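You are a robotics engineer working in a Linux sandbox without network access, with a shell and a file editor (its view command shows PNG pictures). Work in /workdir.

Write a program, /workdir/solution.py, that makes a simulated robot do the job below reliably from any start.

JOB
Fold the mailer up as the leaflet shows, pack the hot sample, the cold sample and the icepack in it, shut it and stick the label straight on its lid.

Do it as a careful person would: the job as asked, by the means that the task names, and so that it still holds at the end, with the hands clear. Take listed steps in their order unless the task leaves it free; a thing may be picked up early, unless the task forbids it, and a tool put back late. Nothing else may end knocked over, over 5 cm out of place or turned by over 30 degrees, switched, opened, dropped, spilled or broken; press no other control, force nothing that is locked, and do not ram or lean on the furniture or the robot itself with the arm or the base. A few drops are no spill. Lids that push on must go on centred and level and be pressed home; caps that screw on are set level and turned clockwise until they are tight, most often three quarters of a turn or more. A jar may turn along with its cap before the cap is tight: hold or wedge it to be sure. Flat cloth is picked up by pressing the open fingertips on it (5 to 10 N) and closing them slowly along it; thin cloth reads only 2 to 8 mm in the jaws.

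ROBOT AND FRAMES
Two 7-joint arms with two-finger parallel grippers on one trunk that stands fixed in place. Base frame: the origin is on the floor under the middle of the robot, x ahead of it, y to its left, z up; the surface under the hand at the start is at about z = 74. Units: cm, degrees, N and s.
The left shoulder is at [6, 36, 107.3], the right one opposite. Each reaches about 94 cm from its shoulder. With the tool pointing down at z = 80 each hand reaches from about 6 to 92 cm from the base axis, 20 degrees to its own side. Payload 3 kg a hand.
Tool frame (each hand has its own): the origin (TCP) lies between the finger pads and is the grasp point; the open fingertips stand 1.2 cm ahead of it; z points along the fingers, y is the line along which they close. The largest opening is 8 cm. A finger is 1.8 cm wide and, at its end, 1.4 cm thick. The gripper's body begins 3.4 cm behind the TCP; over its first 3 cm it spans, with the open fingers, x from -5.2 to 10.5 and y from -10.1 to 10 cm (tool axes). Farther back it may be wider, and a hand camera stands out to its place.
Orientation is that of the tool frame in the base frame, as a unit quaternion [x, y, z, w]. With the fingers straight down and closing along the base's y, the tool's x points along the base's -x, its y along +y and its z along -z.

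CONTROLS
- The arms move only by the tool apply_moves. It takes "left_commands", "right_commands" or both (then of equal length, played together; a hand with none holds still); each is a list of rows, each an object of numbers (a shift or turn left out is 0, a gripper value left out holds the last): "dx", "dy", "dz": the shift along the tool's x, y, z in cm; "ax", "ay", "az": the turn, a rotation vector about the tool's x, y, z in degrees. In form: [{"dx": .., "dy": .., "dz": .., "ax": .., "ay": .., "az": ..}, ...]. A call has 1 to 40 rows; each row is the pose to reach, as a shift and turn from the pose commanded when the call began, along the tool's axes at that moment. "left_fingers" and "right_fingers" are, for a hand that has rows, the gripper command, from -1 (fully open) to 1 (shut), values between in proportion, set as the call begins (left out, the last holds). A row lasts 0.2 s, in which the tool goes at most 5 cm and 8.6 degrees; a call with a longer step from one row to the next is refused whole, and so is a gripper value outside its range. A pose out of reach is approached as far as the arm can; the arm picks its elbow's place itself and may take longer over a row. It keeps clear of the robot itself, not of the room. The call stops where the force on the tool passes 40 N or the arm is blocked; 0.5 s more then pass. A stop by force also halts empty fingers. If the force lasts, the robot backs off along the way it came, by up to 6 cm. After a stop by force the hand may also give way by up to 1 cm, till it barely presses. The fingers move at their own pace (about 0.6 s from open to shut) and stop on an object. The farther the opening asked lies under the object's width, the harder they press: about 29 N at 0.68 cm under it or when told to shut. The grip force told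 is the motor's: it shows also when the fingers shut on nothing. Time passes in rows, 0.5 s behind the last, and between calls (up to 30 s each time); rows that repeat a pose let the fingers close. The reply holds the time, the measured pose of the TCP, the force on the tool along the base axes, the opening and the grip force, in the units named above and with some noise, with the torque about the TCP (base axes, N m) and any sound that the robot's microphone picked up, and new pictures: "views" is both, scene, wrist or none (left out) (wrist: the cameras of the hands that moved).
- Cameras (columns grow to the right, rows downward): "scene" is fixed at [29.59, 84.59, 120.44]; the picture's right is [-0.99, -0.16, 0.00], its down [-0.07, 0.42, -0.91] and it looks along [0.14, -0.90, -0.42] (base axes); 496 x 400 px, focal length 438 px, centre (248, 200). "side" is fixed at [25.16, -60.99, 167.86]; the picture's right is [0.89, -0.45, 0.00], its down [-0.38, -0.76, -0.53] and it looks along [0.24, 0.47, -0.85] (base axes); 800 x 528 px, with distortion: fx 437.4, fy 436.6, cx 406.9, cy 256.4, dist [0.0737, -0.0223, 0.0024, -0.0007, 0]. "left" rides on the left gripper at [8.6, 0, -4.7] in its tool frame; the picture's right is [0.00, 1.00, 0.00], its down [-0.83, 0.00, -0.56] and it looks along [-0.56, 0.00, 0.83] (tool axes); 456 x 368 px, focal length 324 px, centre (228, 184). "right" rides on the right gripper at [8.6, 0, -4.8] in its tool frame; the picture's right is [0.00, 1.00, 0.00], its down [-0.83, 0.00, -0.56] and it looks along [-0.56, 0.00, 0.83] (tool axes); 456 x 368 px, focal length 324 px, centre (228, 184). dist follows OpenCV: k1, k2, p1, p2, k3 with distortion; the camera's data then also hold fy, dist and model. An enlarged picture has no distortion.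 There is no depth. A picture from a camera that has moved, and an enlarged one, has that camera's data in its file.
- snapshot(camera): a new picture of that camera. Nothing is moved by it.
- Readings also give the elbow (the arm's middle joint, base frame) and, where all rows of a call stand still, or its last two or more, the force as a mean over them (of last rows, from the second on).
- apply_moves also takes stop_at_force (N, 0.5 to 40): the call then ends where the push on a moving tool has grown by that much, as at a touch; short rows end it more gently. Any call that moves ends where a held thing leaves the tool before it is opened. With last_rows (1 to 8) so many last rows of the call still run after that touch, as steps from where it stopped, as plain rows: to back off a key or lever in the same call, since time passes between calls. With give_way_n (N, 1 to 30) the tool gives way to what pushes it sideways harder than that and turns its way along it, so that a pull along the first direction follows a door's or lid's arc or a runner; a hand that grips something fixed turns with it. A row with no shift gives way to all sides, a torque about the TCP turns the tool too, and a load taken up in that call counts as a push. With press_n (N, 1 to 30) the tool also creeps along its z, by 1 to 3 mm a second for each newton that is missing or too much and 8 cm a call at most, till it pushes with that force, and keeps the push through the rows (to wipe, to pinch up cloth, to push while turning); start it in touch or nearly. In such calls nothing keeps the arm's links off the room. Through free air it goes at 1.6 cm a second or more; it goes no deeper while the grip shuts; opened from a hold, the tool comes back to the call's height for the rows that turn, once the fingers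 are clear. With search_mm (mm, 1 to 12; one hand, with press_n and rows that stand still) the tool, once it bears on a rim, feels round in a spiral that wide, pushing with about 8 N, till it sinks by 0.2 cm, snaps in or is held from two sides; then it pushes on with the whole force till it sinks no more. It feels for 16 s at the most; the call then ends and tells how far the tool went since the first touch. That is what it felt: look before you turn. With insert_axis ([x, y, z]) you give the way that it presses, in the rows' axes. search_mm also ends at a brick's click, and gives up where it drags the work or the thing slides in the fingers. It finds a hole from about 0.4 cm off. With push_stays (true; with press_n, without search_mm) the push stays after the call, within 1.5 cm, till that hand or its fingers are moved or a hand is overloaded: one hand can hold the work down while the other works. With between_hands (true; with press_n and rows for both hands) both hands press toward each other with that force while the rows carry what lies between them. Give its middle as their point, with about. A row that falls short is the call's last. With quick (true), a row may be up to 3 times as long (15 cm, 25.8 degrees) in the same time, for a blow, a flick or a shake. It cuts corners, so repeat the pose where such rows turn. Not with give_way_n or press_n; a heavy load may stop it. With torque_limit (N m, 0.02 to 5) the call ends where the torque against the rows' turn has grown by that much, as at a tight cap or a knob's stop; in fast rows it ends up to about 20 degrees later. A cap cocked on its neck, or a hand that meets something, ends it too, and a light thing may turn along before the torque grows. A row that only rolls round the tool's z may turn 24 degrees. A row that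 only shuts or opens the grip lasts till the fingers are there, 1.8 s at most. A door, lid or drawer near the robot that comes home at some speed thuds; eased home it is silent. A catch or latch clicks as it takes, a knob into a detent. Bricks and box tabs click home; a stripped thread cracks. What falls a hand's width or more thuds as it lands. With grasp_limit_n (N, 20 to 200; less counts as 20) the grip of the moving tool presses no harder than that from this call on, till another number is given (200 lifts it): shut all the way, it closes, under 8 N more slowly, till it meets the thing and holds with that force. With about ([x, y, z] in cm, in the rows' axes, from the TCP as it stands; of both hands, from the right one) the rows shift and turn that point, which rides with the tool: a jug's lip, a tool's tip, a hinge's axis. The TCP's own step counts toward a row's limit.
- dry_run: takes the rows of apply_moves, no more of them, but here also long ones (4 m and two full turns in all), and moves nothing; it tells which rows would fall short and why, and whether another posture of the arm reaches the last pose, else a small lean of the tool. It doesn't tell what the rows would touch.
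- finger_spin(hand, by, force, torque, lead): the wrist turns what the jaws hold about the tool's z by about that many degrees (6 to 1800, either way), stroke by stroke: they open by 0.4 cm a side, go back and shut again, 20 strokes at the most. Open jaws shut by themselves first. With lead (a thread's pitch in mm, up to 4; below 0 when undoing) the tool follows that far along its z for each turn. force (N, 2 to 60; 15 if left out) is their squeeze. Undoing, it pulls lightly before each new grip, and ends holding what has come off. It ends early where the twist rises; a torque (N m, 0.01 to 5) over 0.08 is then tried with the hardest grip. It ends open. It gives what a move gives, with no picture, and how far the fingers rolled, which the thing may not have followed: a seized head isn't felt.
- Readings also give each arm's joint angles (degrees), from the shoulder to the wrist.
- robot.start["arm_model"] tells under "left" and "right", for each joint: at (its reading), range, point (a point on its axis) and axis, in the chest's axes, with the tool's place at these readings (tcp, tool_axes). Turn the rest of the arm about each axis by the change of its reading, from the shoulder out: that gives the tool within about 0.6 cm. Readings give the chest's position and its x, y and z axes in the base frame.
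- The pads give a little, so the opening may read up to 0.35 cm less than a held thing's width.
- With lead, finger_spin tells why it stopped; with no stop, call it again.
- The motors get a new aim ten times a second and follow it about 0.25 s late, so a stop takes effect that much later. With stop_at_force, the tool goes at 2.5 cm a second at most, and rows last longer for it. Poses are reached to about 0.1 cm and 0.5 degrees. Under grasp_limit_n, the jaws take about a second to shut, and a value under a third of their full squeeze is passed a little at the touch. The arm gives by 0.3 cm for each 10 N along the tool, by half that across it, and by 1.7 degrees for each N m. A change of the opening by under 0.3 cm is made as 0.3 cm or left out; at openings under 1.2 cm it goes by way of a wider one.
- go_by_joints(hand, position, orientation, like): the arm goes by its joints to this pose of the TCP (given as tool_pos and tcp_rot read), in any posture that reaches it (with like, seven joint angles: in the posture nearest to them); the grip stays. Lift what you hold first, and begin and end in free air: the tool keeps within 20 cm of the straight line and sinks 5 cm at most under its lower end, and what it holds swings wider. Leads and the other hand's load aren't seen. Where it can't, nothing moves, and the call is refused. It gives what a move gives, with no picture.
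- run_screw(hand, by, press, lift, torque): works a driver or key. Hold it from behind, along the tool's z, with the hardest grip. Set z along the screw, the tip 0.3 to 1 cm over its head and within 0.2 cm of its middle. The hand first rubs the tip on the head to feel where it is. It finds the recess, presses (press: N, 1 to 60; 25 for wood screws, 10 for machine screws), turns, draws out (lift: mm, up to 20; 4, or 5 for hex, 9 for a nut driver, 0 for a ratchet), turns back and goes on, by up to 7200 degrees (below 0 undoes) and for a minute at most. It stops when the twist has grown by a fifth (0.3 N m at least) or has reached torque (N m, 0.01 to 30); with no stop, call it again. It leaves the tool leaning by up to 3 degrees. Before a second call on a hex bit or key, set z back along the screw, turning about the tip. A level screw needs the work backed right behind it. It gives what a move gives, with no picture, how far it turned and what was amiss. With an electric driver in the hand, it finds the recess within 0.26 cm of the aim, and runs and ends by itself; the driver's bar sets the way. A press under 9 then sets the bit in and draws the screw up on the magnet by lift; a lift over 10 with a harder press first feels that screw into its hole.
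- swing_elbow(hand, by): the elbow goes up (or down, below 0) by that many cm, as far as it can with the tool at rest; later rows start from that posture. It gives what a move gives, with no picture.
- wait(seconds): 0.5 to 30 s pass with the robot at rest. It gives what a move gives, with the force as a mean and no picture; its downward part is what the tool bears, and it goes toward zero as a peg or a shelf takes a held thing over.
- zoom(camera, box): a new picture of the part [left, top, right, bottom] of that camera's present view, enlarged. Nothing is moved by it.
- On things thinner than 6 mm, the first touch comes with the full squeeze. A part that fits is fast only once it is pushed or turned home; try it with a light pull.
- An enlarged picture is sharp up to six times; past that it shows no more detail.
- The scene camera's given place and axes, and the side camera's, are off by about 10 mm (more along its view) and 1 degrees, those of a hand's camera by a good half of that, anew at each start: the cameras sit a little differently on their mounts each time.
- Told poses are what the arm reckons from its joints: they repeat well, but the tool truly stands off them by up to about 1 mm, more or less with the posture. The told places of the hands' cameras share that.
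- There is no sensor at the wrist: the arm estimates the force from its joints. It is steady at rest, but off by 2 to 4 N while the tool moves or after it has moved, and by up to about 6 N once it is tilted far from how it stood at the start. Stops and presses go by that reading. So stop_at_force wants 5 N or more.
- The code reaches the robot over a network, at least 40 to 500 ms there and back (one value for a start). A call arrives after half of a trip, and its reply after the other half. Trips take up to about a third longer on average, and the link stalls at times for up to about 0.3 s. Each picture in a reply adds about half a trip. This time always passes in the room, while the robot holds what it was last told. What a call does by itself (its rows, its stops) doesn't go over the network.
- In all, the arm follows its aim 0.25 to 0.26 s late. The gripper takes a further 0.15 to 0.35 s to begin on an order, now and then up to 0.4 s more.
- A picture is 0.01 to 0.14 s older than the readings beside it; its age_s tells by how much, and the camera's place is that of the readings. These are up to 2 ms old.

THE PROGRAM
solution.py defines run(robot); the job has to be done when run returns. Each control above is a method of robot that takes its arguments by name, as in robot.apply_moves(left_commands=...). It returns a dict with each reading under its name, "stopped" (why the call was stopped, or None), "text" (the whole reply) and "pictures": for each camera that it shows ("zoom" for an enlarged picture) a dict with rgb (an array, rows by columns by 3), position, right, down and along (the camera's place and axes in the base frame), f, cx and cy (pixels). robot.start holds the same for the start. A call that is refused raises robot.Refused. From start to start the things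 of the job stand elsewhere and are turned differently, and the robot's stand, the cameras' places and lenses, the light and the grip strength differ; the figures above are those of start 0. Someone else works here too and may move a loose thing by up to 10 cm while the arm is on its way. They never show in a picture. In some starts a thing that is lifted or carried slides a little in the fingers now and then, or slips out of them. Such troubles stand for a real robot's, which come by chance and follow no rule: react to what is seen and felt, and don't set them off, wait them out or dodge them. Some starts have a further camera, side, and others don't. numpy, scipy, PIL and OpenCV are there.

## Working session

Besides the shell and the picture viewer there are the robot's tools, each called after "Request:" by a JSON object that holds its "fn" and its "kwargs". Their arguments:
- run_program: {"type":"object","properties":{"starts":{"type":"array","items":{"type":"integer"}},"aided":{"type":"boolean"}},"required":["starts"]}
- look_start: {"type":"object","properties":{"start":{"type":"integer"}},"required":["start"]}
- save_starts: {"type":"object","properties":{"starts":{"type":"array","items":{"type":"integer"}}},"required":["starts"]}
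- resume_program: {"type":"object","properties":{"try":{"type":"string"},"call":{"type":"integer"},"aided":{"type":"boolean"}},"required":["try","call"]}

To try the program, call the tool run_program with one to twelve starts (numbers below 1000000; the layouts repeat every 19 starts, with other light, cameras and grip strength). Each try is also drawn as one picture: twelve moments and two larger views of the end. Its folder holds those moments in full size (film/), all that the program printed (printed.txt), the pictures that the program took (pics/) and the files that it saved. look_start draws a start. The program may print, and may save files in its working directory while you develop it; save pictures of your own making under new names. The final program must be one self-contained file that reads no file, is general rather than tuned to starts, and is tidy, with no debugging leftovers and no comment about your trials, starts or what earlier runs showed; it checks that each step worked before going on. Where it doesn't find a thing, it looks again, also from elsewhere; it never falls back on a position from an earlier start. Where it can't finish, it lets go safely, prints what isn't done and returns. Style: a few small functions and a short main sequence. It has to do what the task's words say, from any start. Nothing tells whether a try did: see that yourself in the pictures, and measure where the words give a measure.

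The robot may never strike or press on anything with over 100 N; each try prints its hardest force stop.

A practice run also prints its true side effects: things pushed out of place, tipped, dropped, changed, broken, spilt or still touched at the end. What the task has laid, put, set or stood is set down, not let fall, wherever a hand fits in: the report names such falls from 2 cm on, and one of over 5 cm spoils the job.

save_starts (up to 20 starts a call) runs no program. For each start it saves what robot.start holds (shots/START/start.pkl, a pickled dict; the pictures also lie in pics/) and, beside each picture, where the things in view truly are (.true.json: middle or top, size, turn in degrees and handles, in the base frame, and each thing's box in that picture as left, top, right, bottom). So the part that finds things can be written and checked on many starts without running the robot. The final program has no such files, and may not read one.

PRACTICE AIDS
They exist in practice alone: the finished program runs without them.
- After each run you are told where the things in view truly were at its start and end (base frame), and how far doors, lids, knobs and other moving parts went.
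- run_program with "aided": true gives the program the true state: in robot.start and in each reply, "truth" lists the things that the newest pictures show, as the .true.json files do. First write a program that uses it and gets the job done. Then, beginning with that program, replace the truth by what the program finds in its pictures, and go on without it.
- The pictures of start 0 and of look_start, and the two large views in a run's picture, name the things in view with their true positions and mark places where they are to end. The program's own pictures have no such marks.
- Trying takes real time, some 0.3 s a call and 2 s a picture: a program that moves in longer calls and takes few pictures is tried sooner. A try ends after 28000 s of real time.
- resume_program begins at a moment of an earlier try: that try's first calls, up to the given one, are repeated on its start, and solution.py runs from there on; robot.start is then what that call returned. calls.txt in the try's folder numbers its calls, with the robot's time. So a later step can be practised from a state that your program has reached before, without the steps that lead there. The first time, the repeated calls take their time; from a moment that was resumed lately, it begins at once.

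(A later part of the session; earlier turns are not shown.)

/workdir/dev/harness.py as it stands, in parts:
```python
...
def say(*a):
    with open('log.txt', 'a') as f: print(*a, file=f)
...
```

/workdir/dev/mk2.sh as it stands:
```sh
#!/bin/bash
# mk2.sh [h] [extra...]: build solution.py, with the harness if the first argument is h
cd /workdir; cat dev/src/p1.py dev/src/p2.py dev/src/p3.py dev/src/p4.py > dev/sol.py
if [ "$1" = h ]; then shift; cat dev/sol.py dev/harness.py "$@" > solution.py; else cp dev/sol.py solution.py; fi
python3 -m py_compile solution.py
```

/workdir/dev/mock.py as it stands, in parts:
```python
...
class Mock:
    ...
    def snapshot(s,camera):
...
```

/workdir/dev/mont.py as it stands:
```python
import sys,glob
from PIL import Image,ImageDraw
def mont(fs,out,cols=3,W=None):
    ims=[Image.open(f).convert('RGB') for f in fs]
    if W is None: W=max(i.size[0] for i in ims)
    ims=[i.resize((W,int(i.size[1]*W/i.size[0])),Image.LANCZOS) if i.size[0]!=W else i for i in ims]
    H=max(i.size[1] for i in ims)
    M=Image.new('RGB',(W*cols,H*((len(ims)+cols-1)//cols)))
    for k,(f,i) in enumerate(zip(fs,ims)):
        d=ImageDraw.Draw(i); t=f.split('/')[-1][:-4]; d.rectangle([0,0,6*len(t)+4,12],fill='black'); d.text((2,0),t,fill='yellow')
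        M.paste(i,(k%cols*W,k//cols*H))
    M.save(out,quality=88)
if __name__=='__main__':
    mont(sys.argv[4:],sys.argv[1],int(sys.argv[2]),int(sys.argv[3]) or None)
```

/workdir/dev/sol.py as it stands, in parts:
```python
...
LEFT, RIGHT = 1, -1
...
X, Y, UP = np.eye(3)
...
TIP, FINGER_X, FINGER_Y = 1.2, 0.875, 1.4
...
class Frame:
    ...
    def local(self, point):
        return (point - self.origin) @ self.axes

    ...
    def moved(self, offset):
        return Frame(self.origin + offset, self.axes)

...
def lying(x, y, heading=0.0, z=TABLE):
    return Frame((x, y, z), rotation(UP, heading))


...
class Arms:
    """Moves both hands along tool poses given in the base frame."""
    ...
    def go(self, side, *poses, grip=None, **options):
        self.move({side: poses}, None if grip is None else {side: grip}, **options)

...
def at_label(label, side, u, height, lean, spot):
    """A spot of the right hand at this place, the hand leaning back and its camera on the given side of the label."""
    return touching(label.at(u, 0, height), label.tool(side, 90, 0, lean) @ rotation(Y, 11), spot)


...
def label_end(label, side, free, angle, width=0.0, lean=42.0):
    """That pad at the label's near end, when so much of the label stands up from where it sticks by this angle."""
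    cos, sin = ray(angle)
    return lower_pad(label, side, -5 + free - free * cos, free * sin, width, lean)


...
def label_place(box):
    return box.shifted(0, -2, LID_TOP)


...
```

Request:
{"fn": "resume_program", "kwargs": {"try": "129_start89", "call": 231, "aided": true}}

```text
start 89: the program crashed; ended at 511 s after 1 calls; force stops 0; side effects: post label is still touched; picture: runs/132_start89/film.png
truly, at the start (base frame, cm): mailer middle [52.7, -5.2, 74.1], turned -69.0 degrees; hot sample middle [59.3, 24.1, 75.2], turned 35.0 degrees; mailer inside top [53.1, -5.0, 74.3], turned -69.0 degrees; cold sample middle [54.7, 30.0, 75.2], turned 38.0 degrees; icepack middle [50.1, 35.9, 75.2], turned 41.0 degrees; label middle [62.8, -41.4, 81.5], turned -98.0 degrees; mailer right outer wall middle [57.5, -17.8, 74.1], turned to -0.0 degrees (shut 90.0, open 0.0); mailer right wall top middle [58.7, -21.0, 74.1], turned to 0.0 degrees (shut 90.0, open 0.0); mailer right inner wall middle [60.0, -24.2, 74.1], turned to 0.0 degrees (shut 90.0, open 0.0); mailer right front ear middle [48.8, -20.1, 74.1], turned to -0.0 degrees (shut 90.0, open 0.0); mailer right back ear middle [65.5, -13.8, 74.1], turned to 0.0 degrees (shut 90.0, open 0.0); mailer front wall middle [44.3, -8.4, 74.1], turned to 0.0 degrees (shut 90.0, open 0.0); mailer back wall middle [61.2, -1.9, 74.1], turned to -0.0 degrees (shut 90.0, open 0.0); mailer right lid wing middle [73.6, -9.5, 74.1], turned to 0.0 degrees (shut 90.0, open 0.0); sample tray middle [54.7, 30.0, 74.4], turned 38.0 degrees; label feeder middle [66.1, -41.9, 77.7], turned -98.0 degrees
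truly, at the end (base frame, cm): mailer middle [45.2, -2.1, 74.1], turned -92.0 degrees; label middle [45.0, -4.0, 81.8], turned -93.0 degrees; mailer lid middle [45.2, -2.1, 80.3], turned to 90.7 degrees (shut 90.0, open 0.0); mailer tuck flap middle [39.5, -1.8, 77.3], turned to 88.9 degrees (shut 90.0, open 0.0); mailer front wall middle [39.2, -1.8, 77.3], turned to 89.2 degrees (shut 90.0, open 0.0); mailer right lid wing middle [44.9, -10.7, 78.0], turned to 103.2 degrees (shut 90.0, open 0.0); mailer right wall top middle [44.8, -12.1, 80.5], turned to 87.3 degrees (shut 90.0, open 0.0); mailer right front ear middle [41.5, -11.9, 77.2], turned to 89.5 degrees (shut 90.0, open 0.0); mailer right inner wall middle [44.8, -11.7, 77.4], turned to 92.1 degrees (shut 90.0, open 0.0); mailer right outer wall middle [44.8, -12.4, 77.3], turned to 89.6 degrees (shut 90.0, open 0.0); mailer back wall middle [51.0, -2.3, 77.3], turned to 91.2 degrees (shut 90.0, open 0.0); mailer left lid wing middle [45.6, 6.7, 78.0], turned to 101.2 degrees (shut 90.0, open 0.0); mailer left wall top middle [45.6, 8.0, 80.5], turned to 87.8 degrees (shut 90.0, open 0.0); mailer left outer wall middle [45.6, 8.3, 77.3], turned to 89.6 degrees (shut 90.0, open 0.0); sample tray middle [54.2, 30.3, 74.4], turned 36.0 degrees
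truly, parts that move: mailer right outer wall turns from 90 (shut) to 0 (open) degrees: -0 at the start, -0 to 89.6 on the way, 89.6 at the end; mailer right wall top turns from 90 (shut) to 0 (open) degrees: 0 at the start, 0 to 87.3 on the way, 87.3 at the end; mailer right inner wall turns from 90 (shut) to 0 (open) degrees: 0 at the start, 0 to 92.1 on the way, 92.1 at the end; mailer right front ear turns from 90 (shut) to 0 (open) degrees: -0 at the start, -0 to 89.5 on the way, 89.5 at the end; mailer right back ear turns from 90 (shut) to 0 (open) degrees: 0 at the start, 0 to 0 on the way, 0 at the end; mailer front wall turns from 90 (shut) to 0 (open) degrees: 0 at the start, 0 to 89.2 on the way, 89.2 at the end; mailer back wall turns from 90 (shut) to 0 (open) degrees: -0 at the start, -0 to 91.2 on the way, 91.2 at the end; mailer right lid wing turns from 90 (shut) to 0 (open) degrees: 0 at the start, 0 to 103.2 on the way, 103.2 at the end
Traceback (most recent call last):
  File "solution.py", line 2, in run
    r = robot.snapshot(camera='right'); print([(t['name'], t['centre'], t['yaw'], t['tilt']) for t in r['truth'] if t['name'] in ('label', 'mailer')], r['right_opening'])
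                                                                                                                                                       ~^^^^^^^^^^^^^^^^^
KeyError: 'right_opening'
```

Request:
{"fn": "resume_program", "kwargs": {"try": "129_start89", "call": 236, "aided": true}}

```text
start 89: the program crashed; ended at 519 s after 1 calls; force stops 0; side effects: post label is still touched; picture: runs/133_start89/film.png
truly, at the start (base frame, cm): mailer middle [52.7, -5.2, 74.1], turned -69.0 degrees; hot sample middle [59.3, 24.1, 75.2], turned 35.0 degrees; mailer inside top [53.1, -5.0, 74.3], turned -69.0 degrees; cold sample middle [54.7, 30.0, 75.2], turned 38.0 degrees; icepack middle [50.1, 35.9, 75.2], turned 41.0 degrees; label middle [62.8, -41.4, 81.5], turned -98.0 degrees; mailer right outer wall middle [57.5, -17.8, 74.1], turned to -0.0 degrees (shut 90.0, open 0.0); mailer right wall top middle [58.7, -21.0, 74.1], turned to 0.0 degrees (shut 90.0, open 0.0); mailer right inner wall middle [60.0, -24.2, 74.1], turned to 0.0 degrees (shut 90.0, open 0.0); mailer right front ear middle [48.8, -20.1, 74.1], turned to -0.0 degrees (shut 90.0, open 0.0); mailer right back ear middle [65.5, -13.8, 74.1], turned to 0.0 degrees (shut 90.0, open 0.0); mailer front wall middle [44.3, -8.4, 74.1], turned to 0.0 degrees (shut 90.0, open 0.0); mailer back wall middle [61.2, -1.9, 74.1], turned to -0.0 degrees (shut 90.0, open 0.0); mailer right lid wing middle [73.6, -9.5, 74.1], turned to 0.0 degrees (shut 90.0, open 0.0); sample tray middle [54.7, 30.0, 74.4], turned 38.0 degrees; label feeder middle [66.1, -41.9, 77.7], turned -98.0 degrees
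truly, at the end (base frame, cm): mailer middle [45.2, -2.0, 74.1], turned -92.0 degrees; label middle [45.5, -3.6, 81.5], turned -88.0 degrees; mailer lid middle [45.2, -2.0, 80.3], turned to 90.8 degrees (shut 90.0, open 0.0); mailer tuck flap middle [39.5, -1.8, 77.2], turned to 88.8 degrees (shut 90.0, open 0.0); mailer front wall middle [39.2, -1.8, 77.3], turned to 89.2 degrees (shut 90.0, open 0.0); mailer right lid wing middle [44.9, -10.7, 78.0], turned to 103.2 degrees (shut 90.0, open 0.0); mailer right wall top middle [44.8, -12.1, 80.5], turned to 87.3 degrees (shut 90.0, open 0.0); mailer right inner wall middle [44.8, -11.7, 77.4], turned to 92.1 degrees (shut 90.0, open 0.0); mailer right front ear middle [41.5, -11.9, 77.2], turned to 89.5 degrees (shut 90.0, open 0.0); mailer back wall middle [51.0, -2.3, 77.3], turned to 91.1 degrees (shut 90.0, open 0.0); mailer right outer wall middle [44.8, -12.4, 77.3], turned to 89.6 degrees (shut 90.0, open 0.0); mailer left lid wing middle [45.6, 6.7, 78.0], turned to 101.2 degrees (shut 90.0, open 0.0); mailer left wall top middle [45.6, 8.0, 80.5], turned to 87.8 degrees (shut 90.0, open 0.0); mailer left outer wall middle [45.6, 8.3, 77.3], turned to 89.6 degrees (shut 90.0, open 0.0); sample tray middle [54.2, 30.3, 74.4], turned 36.0 degrees; label feeder middle [66.1, -41.9, 77.7], turned -98.0 degrees
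truly, parts that move: mailer right outer wall turns from 90 (shut) to 0 (open) degrees: -0 at the start, -0 to 89.6 on the way, 89.6 at the end; mailer right wall top turns from 90 (shut) to 0 (open) degrees: 0 at the start, 0 to 87.3 on the way, 87.3 at the end; mailer right inner wall turns from 90 (shut) to 0 (open) degrees: 0 at the start, 0 to 92.1 on the way, 92.1 at the end; mailer right front ear turns from 90 (shut) to 0 (open) degrees: -0 at the start, -0 to 89.5 on the way, 89.5 at the end; mailer right back ear turns from 90 (shut) to 0 (open) degrees: 0 at the start, 0 to 0 on the way, 0 at the end; mailer front wall turns from 90 (shut) to 0 (open) degrees: 0 at the start, 0 to 89.2 on the way, 89.2 at the end; mailer back wall turns from 90 (shut) to 0 (open) degrees: -0 at the start, -0 to 91.2 on the way, 91.1 at the end; mailer right lid wing turns from 90 (shut) to 0 (open) degrees: 0 at the start, 0 to 103.2 on the way, 103.2 at the end
Traceback (most recent call last):
  File "solution.py", line 2, in run
    r = robot.snapshot(camera='right'); print([(t['name'], t['centre'], t['yaw'], t['tilt']) for t in r['truth'] if t['name'] in ('label', 'mailer')], r['right_opening'])
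                                                                                                                                                       ~^^^^^^^^^^^^^^^^^
KeyError: 'right_opening'
```

```bash
cd /workdir; cat > solution.py <<'E'
def run(robot):
    s = robot.start; print(s['right_opening'], s['right_tool_pos'], s['right_wrist_force'], s['right_joint angles'], s['text'][-300:])
    robot.snapshot(camera='right'); robot.snapshot(camera='left')
E
```

```text
(no output)
```

Request:
{"fn": "resume_program", "kwargs": {"try": "129_start89", "call": 233, "aided": true}}

```text
start 89: the program ran to its end; ended at 515 s after 2 calls; force stops 0; side effects: post label is still touched; picture: runs/134_start89/film.png
truly, at the start (base frame, cm): mailer middle [52.7, -5.2, 74.1], turned -69.0 degrees; hot sample middle [59.3, 24.1, 75.2], turned 35.0 degrees; mailer inside top [53.1, -5.0, 74.3], turned -69.0 degrees; cold sample middle [54.7, 30.0, 75.2], turned 38.0 degrees; icepack middle [50.1, 35.9, 75.2], turned 41.0 degrees; label middle [62.8, -41.4, 81.5], turned -98.0 degrees; mailer right outer wall middle [57.5, -17.8, 74.1], turned to -0.0 degrees (shut 90.0, open 0.0); mailer right wall top middle [58.7, -21.0, 74.1], turned to 0.0 degrees (shut 90.0, open 0.0); mailer right inner wall middle [60.0, -24.2, 74.1], turned to 0.0 degrees (shut 90.0, open 0.0); mailer right front ear middle [48.8, -20.1, 74.1], turned to -0.0 degrees (shut 90.0, open 0.0); mailer right back ear middle [65.5, -13.8, 74.1], turned to 0.0 degrees (shut 90.0, open 0.0); mailer front wall middle [44.3, -8.4, 74.1], turned to 0.0 degrees (shut 90.0, open 0.0); mailer back wall middle [61.2, -1.9, 74.1], turned to -0.0 degrees (shut 90.0, open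 0.0); mailer right lid wing middle [73.6, -9.5, 74.1], turned to 0.0 degrees (shut 90.0, open 0.0); sample tray middle [54.7, 30.0, 74.4], turned 38.0 degrees; label feeder middle [66.1, -41.9, 77.7], turned -98.0 degrees
truly, at the end (base frame, cm): mailer middle [45.2, -2.0, 74.1], turned -92.0 degrees; label middle [45.3, -3.8, 82.1], turned -90.0 degrees; mailer lid middle [45.2, -2.0, 80.3], turned to 90.7 degrees (shut 90.0, open 0.0); mailer tuck flap middle [39.6, -1.8, 77.3], turned to 88.9 degrees (shut 90.0, open 0.0); mailer front wall middle [39.3, -1.8, 77.3], turned to 89.2 degrees (shut 90.0, open 0.0); mailer right wall top middle [44.8, -12.1, 80.5], turned to 87.3 degrees (shut 90.0, open 0.0); mailer right lid wing middle [44.9, -10.7, 78.0], turned to 103.2 degrees (shut 90.0, open 0.0); mailer right front ear middle [41.5, -11.9, 77.2], turned to 89.5 degrees (shut 90.0, open 0.0); mailer right inner wall middle [44.8, -11.7, 77.4], turned to 92.1 degrees (shut 90.0, open 0.0); mailer right outer wall middle [44.8, -12.4, 77.3], turned to 89.6 degrees (shut 90.0, open 0.0); mailer back wall middle [51.0, -2.3, 77.3], turned to 91.1 degrees (shut 90.0, open 0.0); mailer left lid wing middle [45.6, 6.7, 78.0], turned to 101.2 degrees (shut 90.0, open 0.0); mailer left wall top middle [45.6, 8.0, 80.5], turned to 87.8 degrees (shut 90.0, open 0.0); mailer left outer wall middle [45.6, 8.3, 77.3], turned to 89.6 degrees (shut 90.0, open 0.0); sample tray middle [54.2, 30.3, 74.4], turned 36.0 degrees
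truly, parts that move: mailer right outer wall turns from 90 (shut) to 0 (open) degrees: -0 at the start, -0 to 89.6 on the way, 89.6 at the end; mailer right wall top turns from 90 (shut) to 0 (open) degrees: 0 at the start, 0 to 87.3 on the way, 87.3 at the end; mailer right inner wall turns from 90 (shut) to 0 (open) degrees: 0 at the start, 0 to 92.1 on the way, 92.1 at the end; mailer right front ear turns from 90 (shut) to 0 (open) degrees: -0 at the start, -0 to 89.5 on the way, 89.5 at the end; mailer right back ear turns from 90 (shut) to 0 (open) degrees: 0 at the start, 0 to 0 on the way, 0 at the end; mailer front wall turns from 90 (shut) to 0 (open) degrees: 0 at the start, 0 to 89.2 on the way, 89.2 at the end; mailer back wall turns from 90 (shut) to 0 (open) degrees: -0 at the start, -0 to 91.2 on the way, 91.1 at the end; mailer right lid wing turns from 90 (shut) to 0 (open) degrees: 0 at the start, 0 to 103.2 on the way, 103.2 at the end
2.34 [41.96, -4.05, 83.4] [-1.1, -2.1, 0.1] [17.0, 18.3, 30.7, 139.6, -83.3, 43.6, 35.5] ing: 2.34
right_gripper_force: 0.1
right_joint angles: [17.0, 18.3, 30.7, 139.6, -83.3, 43.6, 35.5]
right_elbow: [20.7, -27.11, 135.1]
right joints allow a turn about the tool's z of: [80.0, -240.0]
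chest position: [0.02, -0.01, 107.31]
chest axes: [[1.0, 0.0, 0.0], [0.0, 1.0, 0.0], [0.0, 0.0, 1.0]]
```

Request:
{"fn": "resume_program", "kwargs": {"try": "129_start89", "call": 235, "aided": true}}

```text
start 89: the program ran to its end; ended at 518 s after 2 calls; force stops 0; side effects: post label is still touched; picture: runs/135_start89/film.png
truly, at the start (base frame, cm): mailer middle [52.7, -5.2, 74.1], turned -69.0 degrees; hot sample middle [59.3, 24.1, 75.2], turned 35.0 degrees; mailer inside top [53.1, -5.0, 74.3], turned -69.0 degrees; cold sample middle [54.7, 30.0, 75.2], turned 38.0 degrees; icepack middle [50.1, 35.9, 75.2], turned 41.0 degrees; label middle [62.8, -41.4, 81.5], turned -98.0 degrees; mailer right outer wall middle [57.5, -17.8, 74.1], turned to -0.0 degrees (shut 90.0, open 0.0); mailer right wall top middle [58.7, -21.0, 74.1], turned to 0.0 degrees (shut 90.0, open 0.0); mailer right inner wall middle [60.0, -24.2, 74.1], turned to 0.0 degrees (shut 90.0, open 0.0); mailer right front ear middle [48.8, -20.1, 74.1], turned to -0.0 degrees (shut 90.0, open 0.0); mailer right back ear middle [65.5, -13.8, 74.1], turned to 0.0 degrees (shut 90.0, open 0.0); mailer front wall middle [44.3, -8.4, 74.1], turned to 0.0 degrees (shut 90.0, open 0.0); mailer back wall middle [61.2, -1.9, 74.1], turned to -0.0 degrees (shut 90.0, open 0.0); mailer right lid wing middle [73.6, -9.5, 74.1], turned to 0.0 degrees (shut 90.0, open 0.0); sample tray middle [54.7, 30.0, 74.4], turned 38.0 degrees; label feeder middle [66.1, -41.9, 77.7], turned -98.0 degrees
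truly, at the end (base frame, cm): mailer middle [45.2, -2.0, 74.1], turned -92.0 degrees; label middle [45.4, -3.7, 82.1], turned -88.0 degrees; mailer lid middle [45.2, -2.0, 80.3], turned to 90.7 degrees (shut 90.0, open 0.0); mailer tuck flap middle [39.6, -1.8, 77.3], turned to 88.9 degrees (shut 90.0, open 0.0); mailer front wall middle [39.3, -1.8, 77.3], turned to 89.2 degrees (shut 90.0, open 0.0); mailer right lid wing middle [44.9, -10.7, 78.0], turned to 103.2 degrees (shut 90.0, open 0.0); mailer right wall top middle [44.8, -12.1, 80.5], turned to 87.3 degrees (shut 90.0, open 0.0); mailer right inner wall middle [44.8, -11.7, 77.4], turned to 92.1 degrees (shut 90.0, open 0.0); mailer right front ear middle [41.5, -11.9, 77.2], turned to 89.5 degrees (shut 90.0, open 0.0); mailer back wall middle [51.0, -2.3, 77.3], turned to 91.1 degrees (shut 90.0, open 0.0); mailer right outer wall middle [44.8, -12.4, 77.3], turned to 89.6 degrees (shut 90.0, open 0.0); mailer left lid wing middle [45.6, 6.7, 78.0], turned to 101.2 degrees (shut 90.0, open 0.0); mailer left wall top middle [45.6, 8.0, 80.5], turned to 87.8 degrees (shut 90.0, open 0.0); mailer left outer wall middle [45.6, 8.3, 77.3], turned to 89.6 degrees (shut 90.0, open 0.0); sample tray middle [54.2, 30.3, 74.4], turned 36.0 degrees; label feeder middle [66.1, -41.9, 77.7], turned -98.0 degrees
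truly, parts that move: mailer right outer wall turns from 90 (shut) to 0 (open) degrees: -0 at the start, -0 to 89.6 on the way, 89.6 at the end; mailer right wall top turns from 90 (shut) to 0 (open) degrees: 0 at the start, 0 to 87.3 on the way, 87.3 at the end; mailer right inner wall turns from 90 (shut) to 0 (open) degrees: 0 at the start, 0 to 92.1 on the way, 92.1 at the end; mailer right front ear turns from 90 (shut) to 0 (open) degrees: -0 at the start, -0 to 89.5 on the way, 89.5 at the end; mailer right back ear turns from 90 (shut) to 0 (open) degrees: 0 at the start, 0 to 0 on the way, 0 at the end; mailer front wall turns from 90 (shut) to 0 (open) degrees: 0 at the start, 0 to 89.2 on the way, 89.2 at the end; mailer back wall turns from 90 (shut) to 0 (open) degrees: -0 at the start, -0 to 91.2 on the way, 91.1 at the end; mailer right lid wing turns from 90 (shut) to 0 (open) degrees: 0 at the start, 0 to 103.2 on the way, 103.2 at the end
4.22 [42.97, -4.13, 83.08] [-0.5, -0.2, 1.7] [7.1, 20.7, 35.0, 136.2, -55.4, 37.1, 2.6] ht_gripper_force: 0.1
right_joint angles: [7.1, 20.7, 35.0, 136.2, -55.4, 37.1, 2.6]
right_elbow: [22.8, -29.21, 134.5]
right joints allow a turn about the tool's z of: [120.0, -220.0]
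chest position: [0.02, -0.02, 107.31]
chest axes: [[1.0, 0.0, -0.0001], [0.0, 1.0, 0.0001], [0.0001, -0.0001, 1.0]]
```

```bash
cd /workdir; python3 dev/mont.py /tmp/m.jpg 3 500 runs/132_start89/pics/*right.png runs/134_start89/pics/*right.png runs/135_start89/pics/*right.png runs/131_start89/pics/$(ls runs/131_start89/pics | grep right.png | sed -n 2p) runs/131_start89/pics/$(ls runs/131_start89/pics | grep right.png | sed -n 4p) runs/131_start89/pics/$(ls runs/131_start89/pics | grep right.png | sed -n 6p); ls runs/13[245]_start89/pics
```

```text
runs/132_start89/pics:
277_right.json
277_right.png

runs/134_start89/pics:
279_right.json
279_right.png
280_left.json
280_left.png

runs/135_start89/pics:
282_right.json
282_right.png
283_left.json
283_left.png
```

View /tmp/m.jpg

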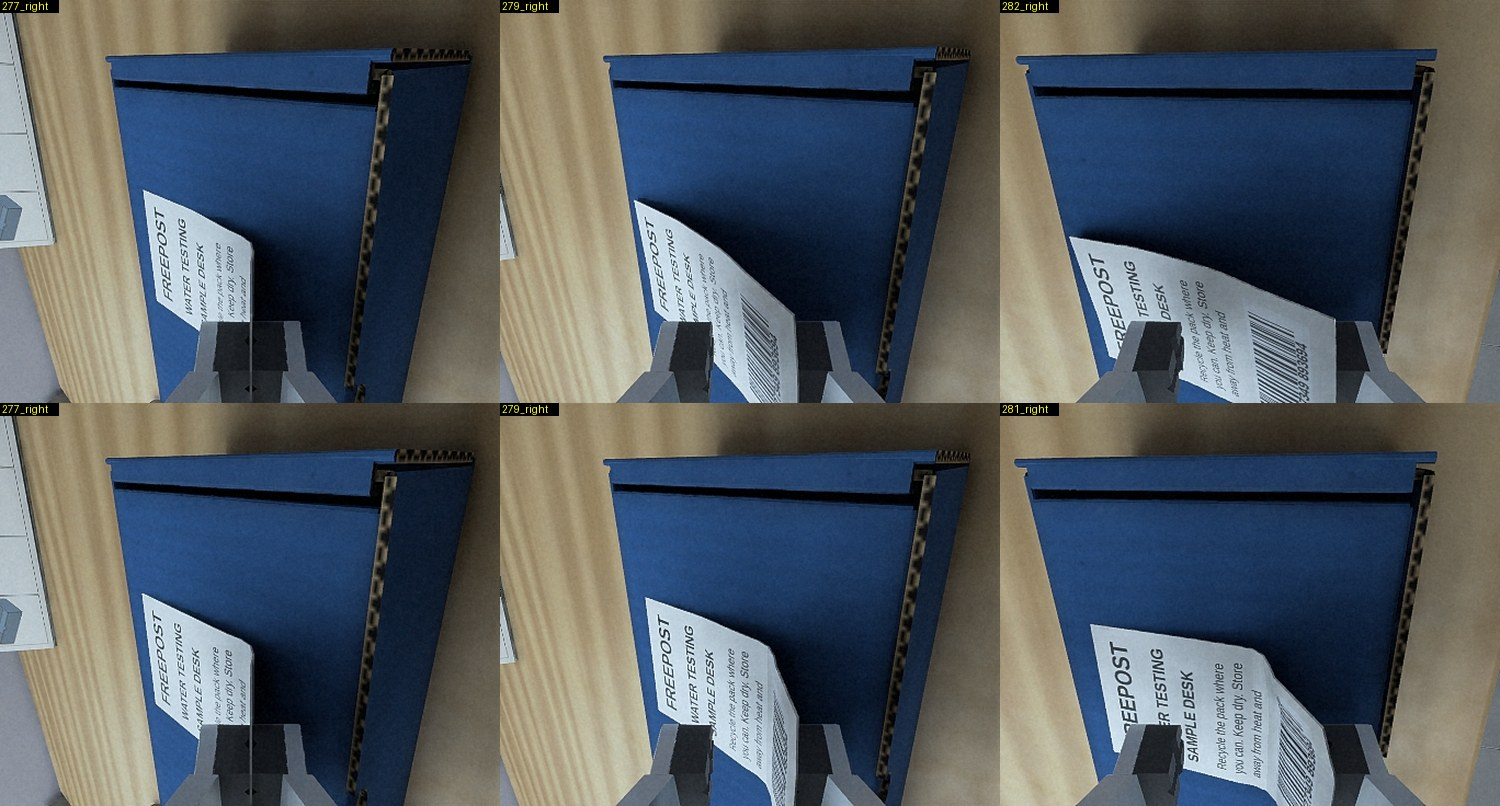

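```bash
cd /workdir; cat > dev/e81.py <<'E'

WATCH = ()
def run(robot):
    arms = Arms(robot); side = RIGHT; label = label_place(lying(45.2, -2.21, -3.2))
    def T():
        r = robot.snapshot(camera='right'); t = {t['name']: t for t in r['truth']}
        return f"L{label.local(np.array(t['label']['centre'])).round(2)} {t['label']['yaw']}/{t['label']['tilt']} box{t['mailer']['centre'] if 'mailer' in t else ''} F{np.round(arms.reading['right_wrist_force'])}"
    laying = [label_end(label, side, *way, lean=45) for way in ((10, 52), (10, 45), (10, 35), (7.6, 34), (4.5, 37))]
    arms.aim[RIGHT] = laying[0].moved(UP)
    def tips(u, h, lean): return at_label(label, side, u, h, lean, (0, 0, TIP))
    for h, lean in ((1.6, 43), (1.4, 43), (1.2, 43), (1.4, 30), (1.2, 30), (1.0, 30), (1.2, 43), (1.4, 43), (1.2, 18), (1.0, 18), (0.8, 18)):
        end = tips(-3.18, h, lean)
        arms.go(RIGHT, *laying[:4], *[end] * 4, step=0.4, turn=4); a = T()
        arms.go(RIGHT, tips(-3.18, 1.6, 43), tips(-2.2, 1.6, 43), step=0.4, turn=4); b = T()
        arms.go(RIGHT, *laying[3::-1], laying[0].moved(UP), step=0.5); c = T()
        say(h, lean, '|', a, '|', b, '|', c)
E
dev/mk2.sh h dev/e81.py
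```

```text
(no output)
```

Request:
{"fn": "resume_program", "kwargs": {"try": "129_start89", "call": 230, "aided": true}}

```text
start 89: the program ran to its end; ended at 654 s after 66 calls; force stops 0; side effects: post label is still touched; picture: runs/136_start89/film.png
truly, at the start (base frame, cm): mailer middle [52.7, -5.2, 74.1], turned -69.0 degrees; hot sample middle [59.3, 24.1, 75.2], turned 35.0 degrees; mailer inside top [53.1, -5.0, 74.3], turned -69.0 degrees; cold sample middle [54.7, 30.0, 75.2], turned 38.0 degrees; icepack middle [50.1, 35.9, 75.2], turned 41.0 degrees; label middle [62.8, -41.4, 81.5], turned -98.0 degrees; mailer right outer wall middle [57.5, -17.8, 74.1], turned to -0.0 degrees (shut 90.0, open 0.0); mailer right wall top middle [58.7, -21.0, 74.1], turned to 0.0 degrees (shut 90.0, open 0.0); mailer right inner wall middle [60.0, -24.2, 74.1], turned to 0.0 degrees (shut 90.0, open 0.0); mailer right front ear middle [48.8, -20.1, 74.1], turned to -0.0 degrees (shut 90.0, open 0.0); mailer right back ear middle [65.5, -13.8, 74.1], turned to 0.0 degrees (shut 90.0, open 0.0); mailer front wall middle [44.3, -8.4, 74.1], turned to 0.0 degrees (shut 90.0, open 0.0); mailer back wall middle [61.2, -1.9, 74.1], turned to -0.0 degrees (shut 90.0, open 0.0); mailer right lid wing middle [73.6, -9.5, 74.1], turned to 0.0 degrees (shut 90.0, open 0.0); sample tray middle [54.7, 30.0, 74.4], turned 38.0 degrees; label feeder middle [66.1, -41.9, 77.7], turned -98.0 degrees
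truly, at the end (base frame, cm): mailer middle [41.3, -2.2, 74.1], turned -92.0 degrees; label middle [46.6, -4.3, 86.1], turned -93.0 degrees; mailer lid middle [41.3, -2.2, 80.2], turned to 91.5 degrees (shut 90.0, open 0.0); mailer right wall top middle [41.0, -12.3, 80.5], turned to 87.3 degrees (shut 90.0, open 0.0); mailer back wall middle [47.1, -2.4, 77.3], turned to 90.8 degrees (shut 90.0, open 0.0); mailer right lid wing middle [41.1, -10.9, 77.9], turned to 103.1 degrees (shut 90.0, open 0.0); mailer right inner wall middle [41.0, -11.9, 77.4], turned to 92.1 degrees (shut 90.0, open 0.0); mailer tuck flap middle [35.6, -2.1, 77.2], turned to 88.1 degrees (shut 90.0, open 0.0); mailer right outer wall middle [41.0, -12.6, 77.3], turned to 89.6 degrees (shut 90.0, open 0.0); mailer front wall middle [35.3, -2.1, 77.3], turned to 89.4 degrees (shut 90.0, open 0.0); mailer left wall top middle [41.5, 7.8, 80.5], turned to 87.8 degrees (shut 90.0, open 0.0); mailer left lid wing middle [41.6, 6.5, 77.9], turned to 101.1 degrees (shut 90.0, open 0.0); mailer left outer wall middle [41.6, 8.1, 77.3], turned to 89.6 degrees (shut 90.0, open 0.0); sample tray middle [54.2, 30.3, 74.4], turned 36.0 degrees
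truly, parts that move: mailer right outer wall turns from 90 (shut) to 0 (open) degrees: -0 at the start, -0 to 89.6 on the way, 89.6 at the end; mailer right wall top turns from 90 (shut) to 0 (open) degrees: 0 at the start, 0 to 87.3 on the way, 87.3 at the end; mailer right inner wall turns from 90 (shut) to 0 (open) degrees: 0 at the start, 0 to 92.1 on the way, 92.1 at the end; mailer right front ear turns from 90 (shut) to 0 (open) degrees: -0 at the start, -0 to 89.5 on the way, 89.5 at the end; mailer right back ear turns from 90 (shut) to 0 (open) degrees: 0 at the start, 0 to 0 on the way, 0 at the end; mailer front wall turns from 90 (shut) to 0 (open) degrees: 0 at the start, 0 to 89.4 on the way, 89.4 at the end; mailer back wall turns from 90 (shut) to 0 (open) degrees: -0 at the start, -0 to 91.2 on the way, 90.8 at the end; mailer right lid wing turns from 90 (shut) to 0 (open) degrees: 0 at the start, 0 to 103.2 on the way, 103.1 at the end
```

```bash
cd /workdir; f=$(ls runs/*/log.txt | tail -1); echo $f; cat $f; d=$(dirname $f); python3 dev/mont.py /tmp/m.jpg 6 260 $(ls $d/pics/*right.png | awk 'NR%3!=0' | head -24)
```

```text
runs/136_start89/log.txt
1.6 43 | L[-0.12  0.5   1.5 ] -94.0/11 box[45.3, -2.0, 74.1] F[ 0. -1.  1.] | L[0.88 0.56 1.5 ] -94.0/11 box[46.2, -2.0, 74.1] F[-3. -0.  0.] | L[1.7 0.2 5.4] -93.0/52 box[43.2, -2.2, 74.1] F[ 0. -2. -2.]
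1.4 43 | L[-0.02  0.51  1.5 ] -94.0/2 box[43.1, -2.1, 74.1] F[-0. -3.  2.] | L[0.98 0.56 1.6 ] -93.0/6 box[44.1, -2.1, 74.1] F[-4. -2. -1.] | L[1.6 0.3 5.4] -93.0/52 box[41.2, -2.3, 74.1] F[ 1. -0. -0.]
1.2 43 | L[-0.02  0.61  1.4 ] -94.0/2 box[41.2, -2.3, 74.1] F[-1. -2.  1.] | L[0.89 0.46 1.2 ] -93.0/9 box[41.2, -2.3, 74.1] F[-2. -2.  0.] | L[1.7 0.3 5.4] -93.0/52 box[41.2, -2.3, 74.1] F[-2. -2. -3.]
1.4 30 | L[0.08 0.51 1.6 ] -93.0/3 box[41.2, -2.3, 74.1] F[-1. -1.  1.] | L[0.88 0.56 1.2 ] -93.0/8 box[41.2, -2.3, 74.1] F[-3. -1.  0.] | L[1.7 0.2 5.4] -93.0/52 box[41.2, -2.3, 74.1] F[-1. -3. -2.]
1.2 30 | L[0.08 0.51 1.5 ] -93.0/1 box[41.2, -2.3, 74.1] F[-2. -3.  2.] | L[0.88 0.56 1.2 ] -93.0/10 box[41.2, -2.3, 74.1] F[-2. -3. -0.] | L[1.6 0.2 5.4] -93.0/52 box[41.2, -2.3, 74.1] F[ 0. -2. -3.]
1.0 30 | L[-0.01  0.41  1.4 ] -93.0/2 box[41.2, -2.3, 74.1] F[-1. -2.  4.] | L[0.79 0.35 1.2 ] -93.0/10 box[41.2, -2.3, 74.1] F[-4. -2. -1.] | L[1.61 0.1  5.4 ] -93.0/52 box[41.2, -2.3, 74.1] F[-2. -3. -2.]
1.2 43 | L[-0.11  0.4   1.4 ] -93.0/3 box[41.2, -2.3, 74.1] F[ 0. -1.  1.] | L[0.79 0.35 1.2 ] -93.0/10 box[41.2, -2.3, 74.1] F[-2. -1. -1.] | L[1.61 0.1  5.5 ] -93.0/52 box[41.2, -2.3, 74.1] F[-2. -3. -1.]
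1.4 43 | L[-0.11  0.4   1.5 ] -93.0/7 box[41.2, -2.3, 74.1] F[-0. -2.  1.] | L[0.79 0.45 1.2 ] -93.0/10 box[41.2, -2.3, 74.1] F[-2. -1. -1.] | L[1.51 0.09 5.5 ] -93.0/52 box[41.2, -2.3, 74.1] F[-2. -2. -2.]
1.2 18 | L[0.09 0.41 1.6 ] -93.0/1 box[41.2, -2.3, 74.1] F[-1. -3.  2.] | L[0.79 0.35 1.2 ] -93.0/12 box[41.2, -2.3, 74.1] F[-4. -1. -0.] | L[1.51 0.09 5.5 ] -93.0/52 box[41.2, -2.3, 74.1] F[-1. -3. -2.]
1.0 18 | L[-0.01  0.41  1.5 ] -93.0/2 box[41.2, -2.3, 74.1] F[-0. -1.  1.] | L[0.69 0.35 1.2 ] -93.0/11 box[41.2, -2.3, 74.1] F[-2. -3.  0.] | L[1.51 0.09 5.6 ] -93.0/52 box[41.2, -2.3, 74.1] F[-2. -2. -2.]
0.8 18 | L[-1.11  0.35  2.5 ] -93.0/50 box[41.2, -2.2, 74.1] F[-1. -2.  7.] | L[0.69 0.35 1.3 ] -93.0/12 box[41.3, -2.2, 74.1] F[-2. -2. -2.] | L[ 1.51 -0.01  5.6 ] -93.0/52 box[41.3, -2.2, 74.1] F[-1. -2. -3.]
```

View /tmp/m.jpg

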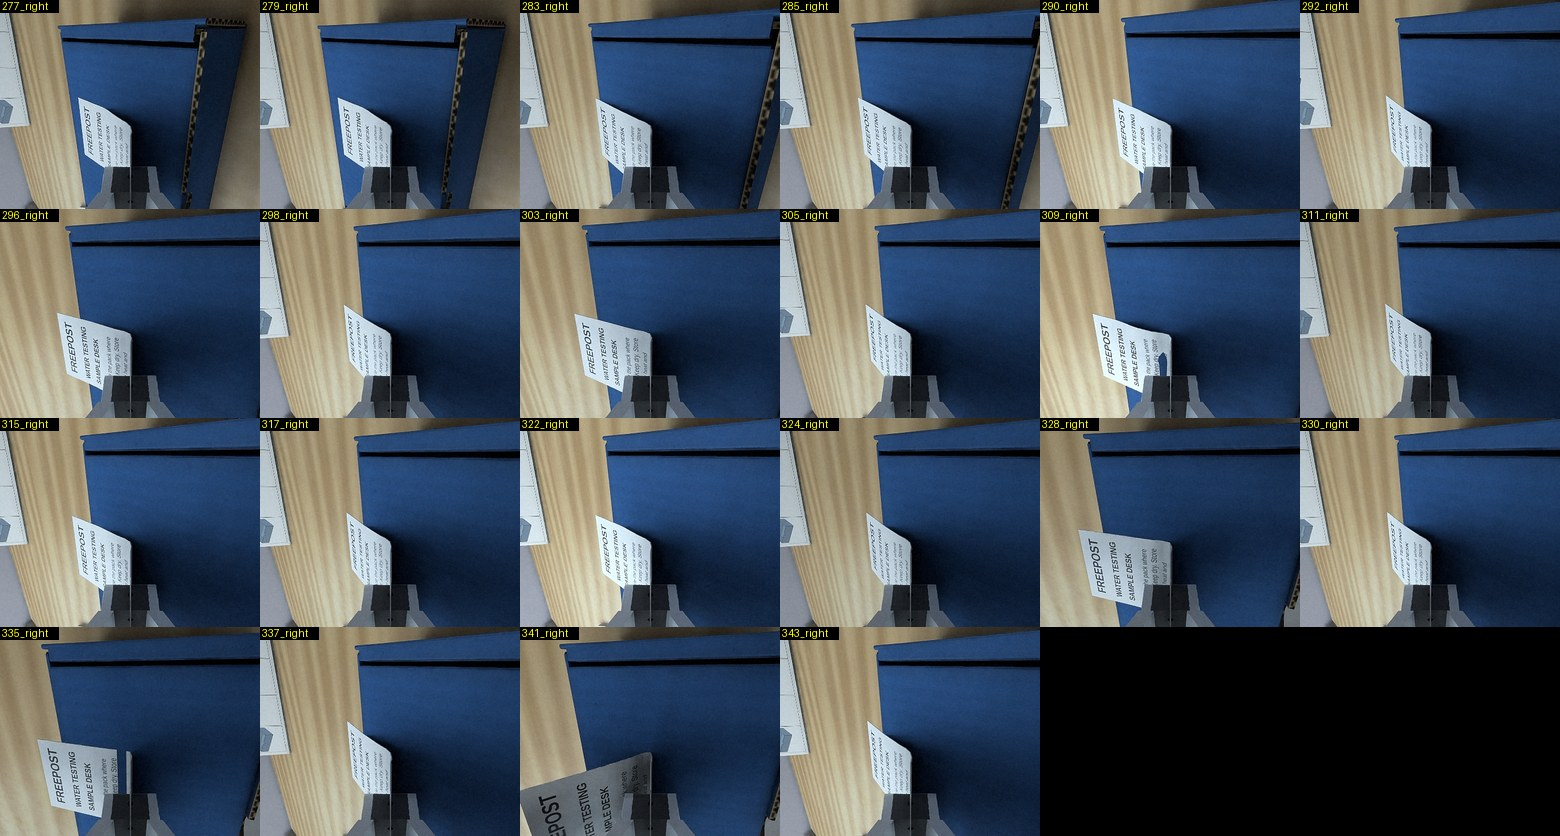

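```bash
cd /workdir; diff -r dev/src dev/src_129 && echo same; dev/mk2.sh; wc -l solution.py; tail -60 solution.py
```

```text
same
1290 solution.py
    """Press the label on along its length, take the hands away and see that it is straight."""
    arms, label = job.arms, label_place(job.box)

    def dab(u, height):
        return touching(label.at(u, 0, height), label.tool(RIGHT, 90))

    arms.regroup(RIGHT, dab(3.3, 9), CAMERA_OUT)
    for u in (3.3, 0, -3.3):
        arms.go(RIGHT, dab(u, 2.5), dab(u, 0.7), grip=SHUT, rows=2)
        arms.go(RIGHT, dab(u, -0.25), dab(u, -0.25), dab(u, 0.7), step=0.25)
    arms.go(RIGHT, dab(-3.3, 10), watching(job.box, RIGHT), grip=OPEN)
    locate_box(job, LEFT, RIGHT)
    seen, quality = find(arms.look(LEFT, RIGHT), LABEL, label_place(job.box), 5, 30, TABLE + LID_TOP)
    if quality < 0.7 or label_place(job.box).apart(seen)[1] > 5:
        raise Trouble("the label does not lie straight on the lid")
    check_shut(job, LEFT)


# --------------------------------------------------------------------------------------------------------------- job

STEPS = [
    ("find the mailer", survey),
    ("fold up the front and back walls", raise_walls),
    ("fold in the right ears", fold_right_ears),
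    ("fold in the left ears", fold_left_ears),
    ("roll in the left side", roll_left_side),
    ("roll in the right side", roll_right_side),
    ("stand the box up", stand_up),
    ("crease the tuck flap", crease_tuck),
    ("pack the hot sample", lambda job: pack(job, HOT, -4.8)),
    ("pack the cold sample", lambda job: pack(job, COLD, 0.2)),
    ("pack the icepack", lambda job: pack(job, ICEPACK, 4.8)),
    ("crease the wings", crease_wings),
    ("bend the lid forward", bring_lid_forward),
    ("shut the lid", shut_lid),
    ("peel off the label", peel_label),
    ("stick the label on", stick_label),
    ("press the label on", press_label),
]


def do(job, step):
    """Carry out a step, beginning it again after a miss."""
    for job.attempt in range(ATTEMPTS):
        try:
            return step(job)
        except Missed:
            if job.attempt == ATTEMPTS - 1:
                raise
            job.arms.withdraw()


def run(robot):
    job = Job(robot)
    for done, (name, step) in enumerate(STEPS):
        try:
            do(job, step)
        except (Trouble, robot.Refused) as trouble:
            print(f"Could not {name}: {trouble}. Not done: {', '.join(name for name, _ in STEPS[done:])}.")
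            return job.arms.withdraw()
```

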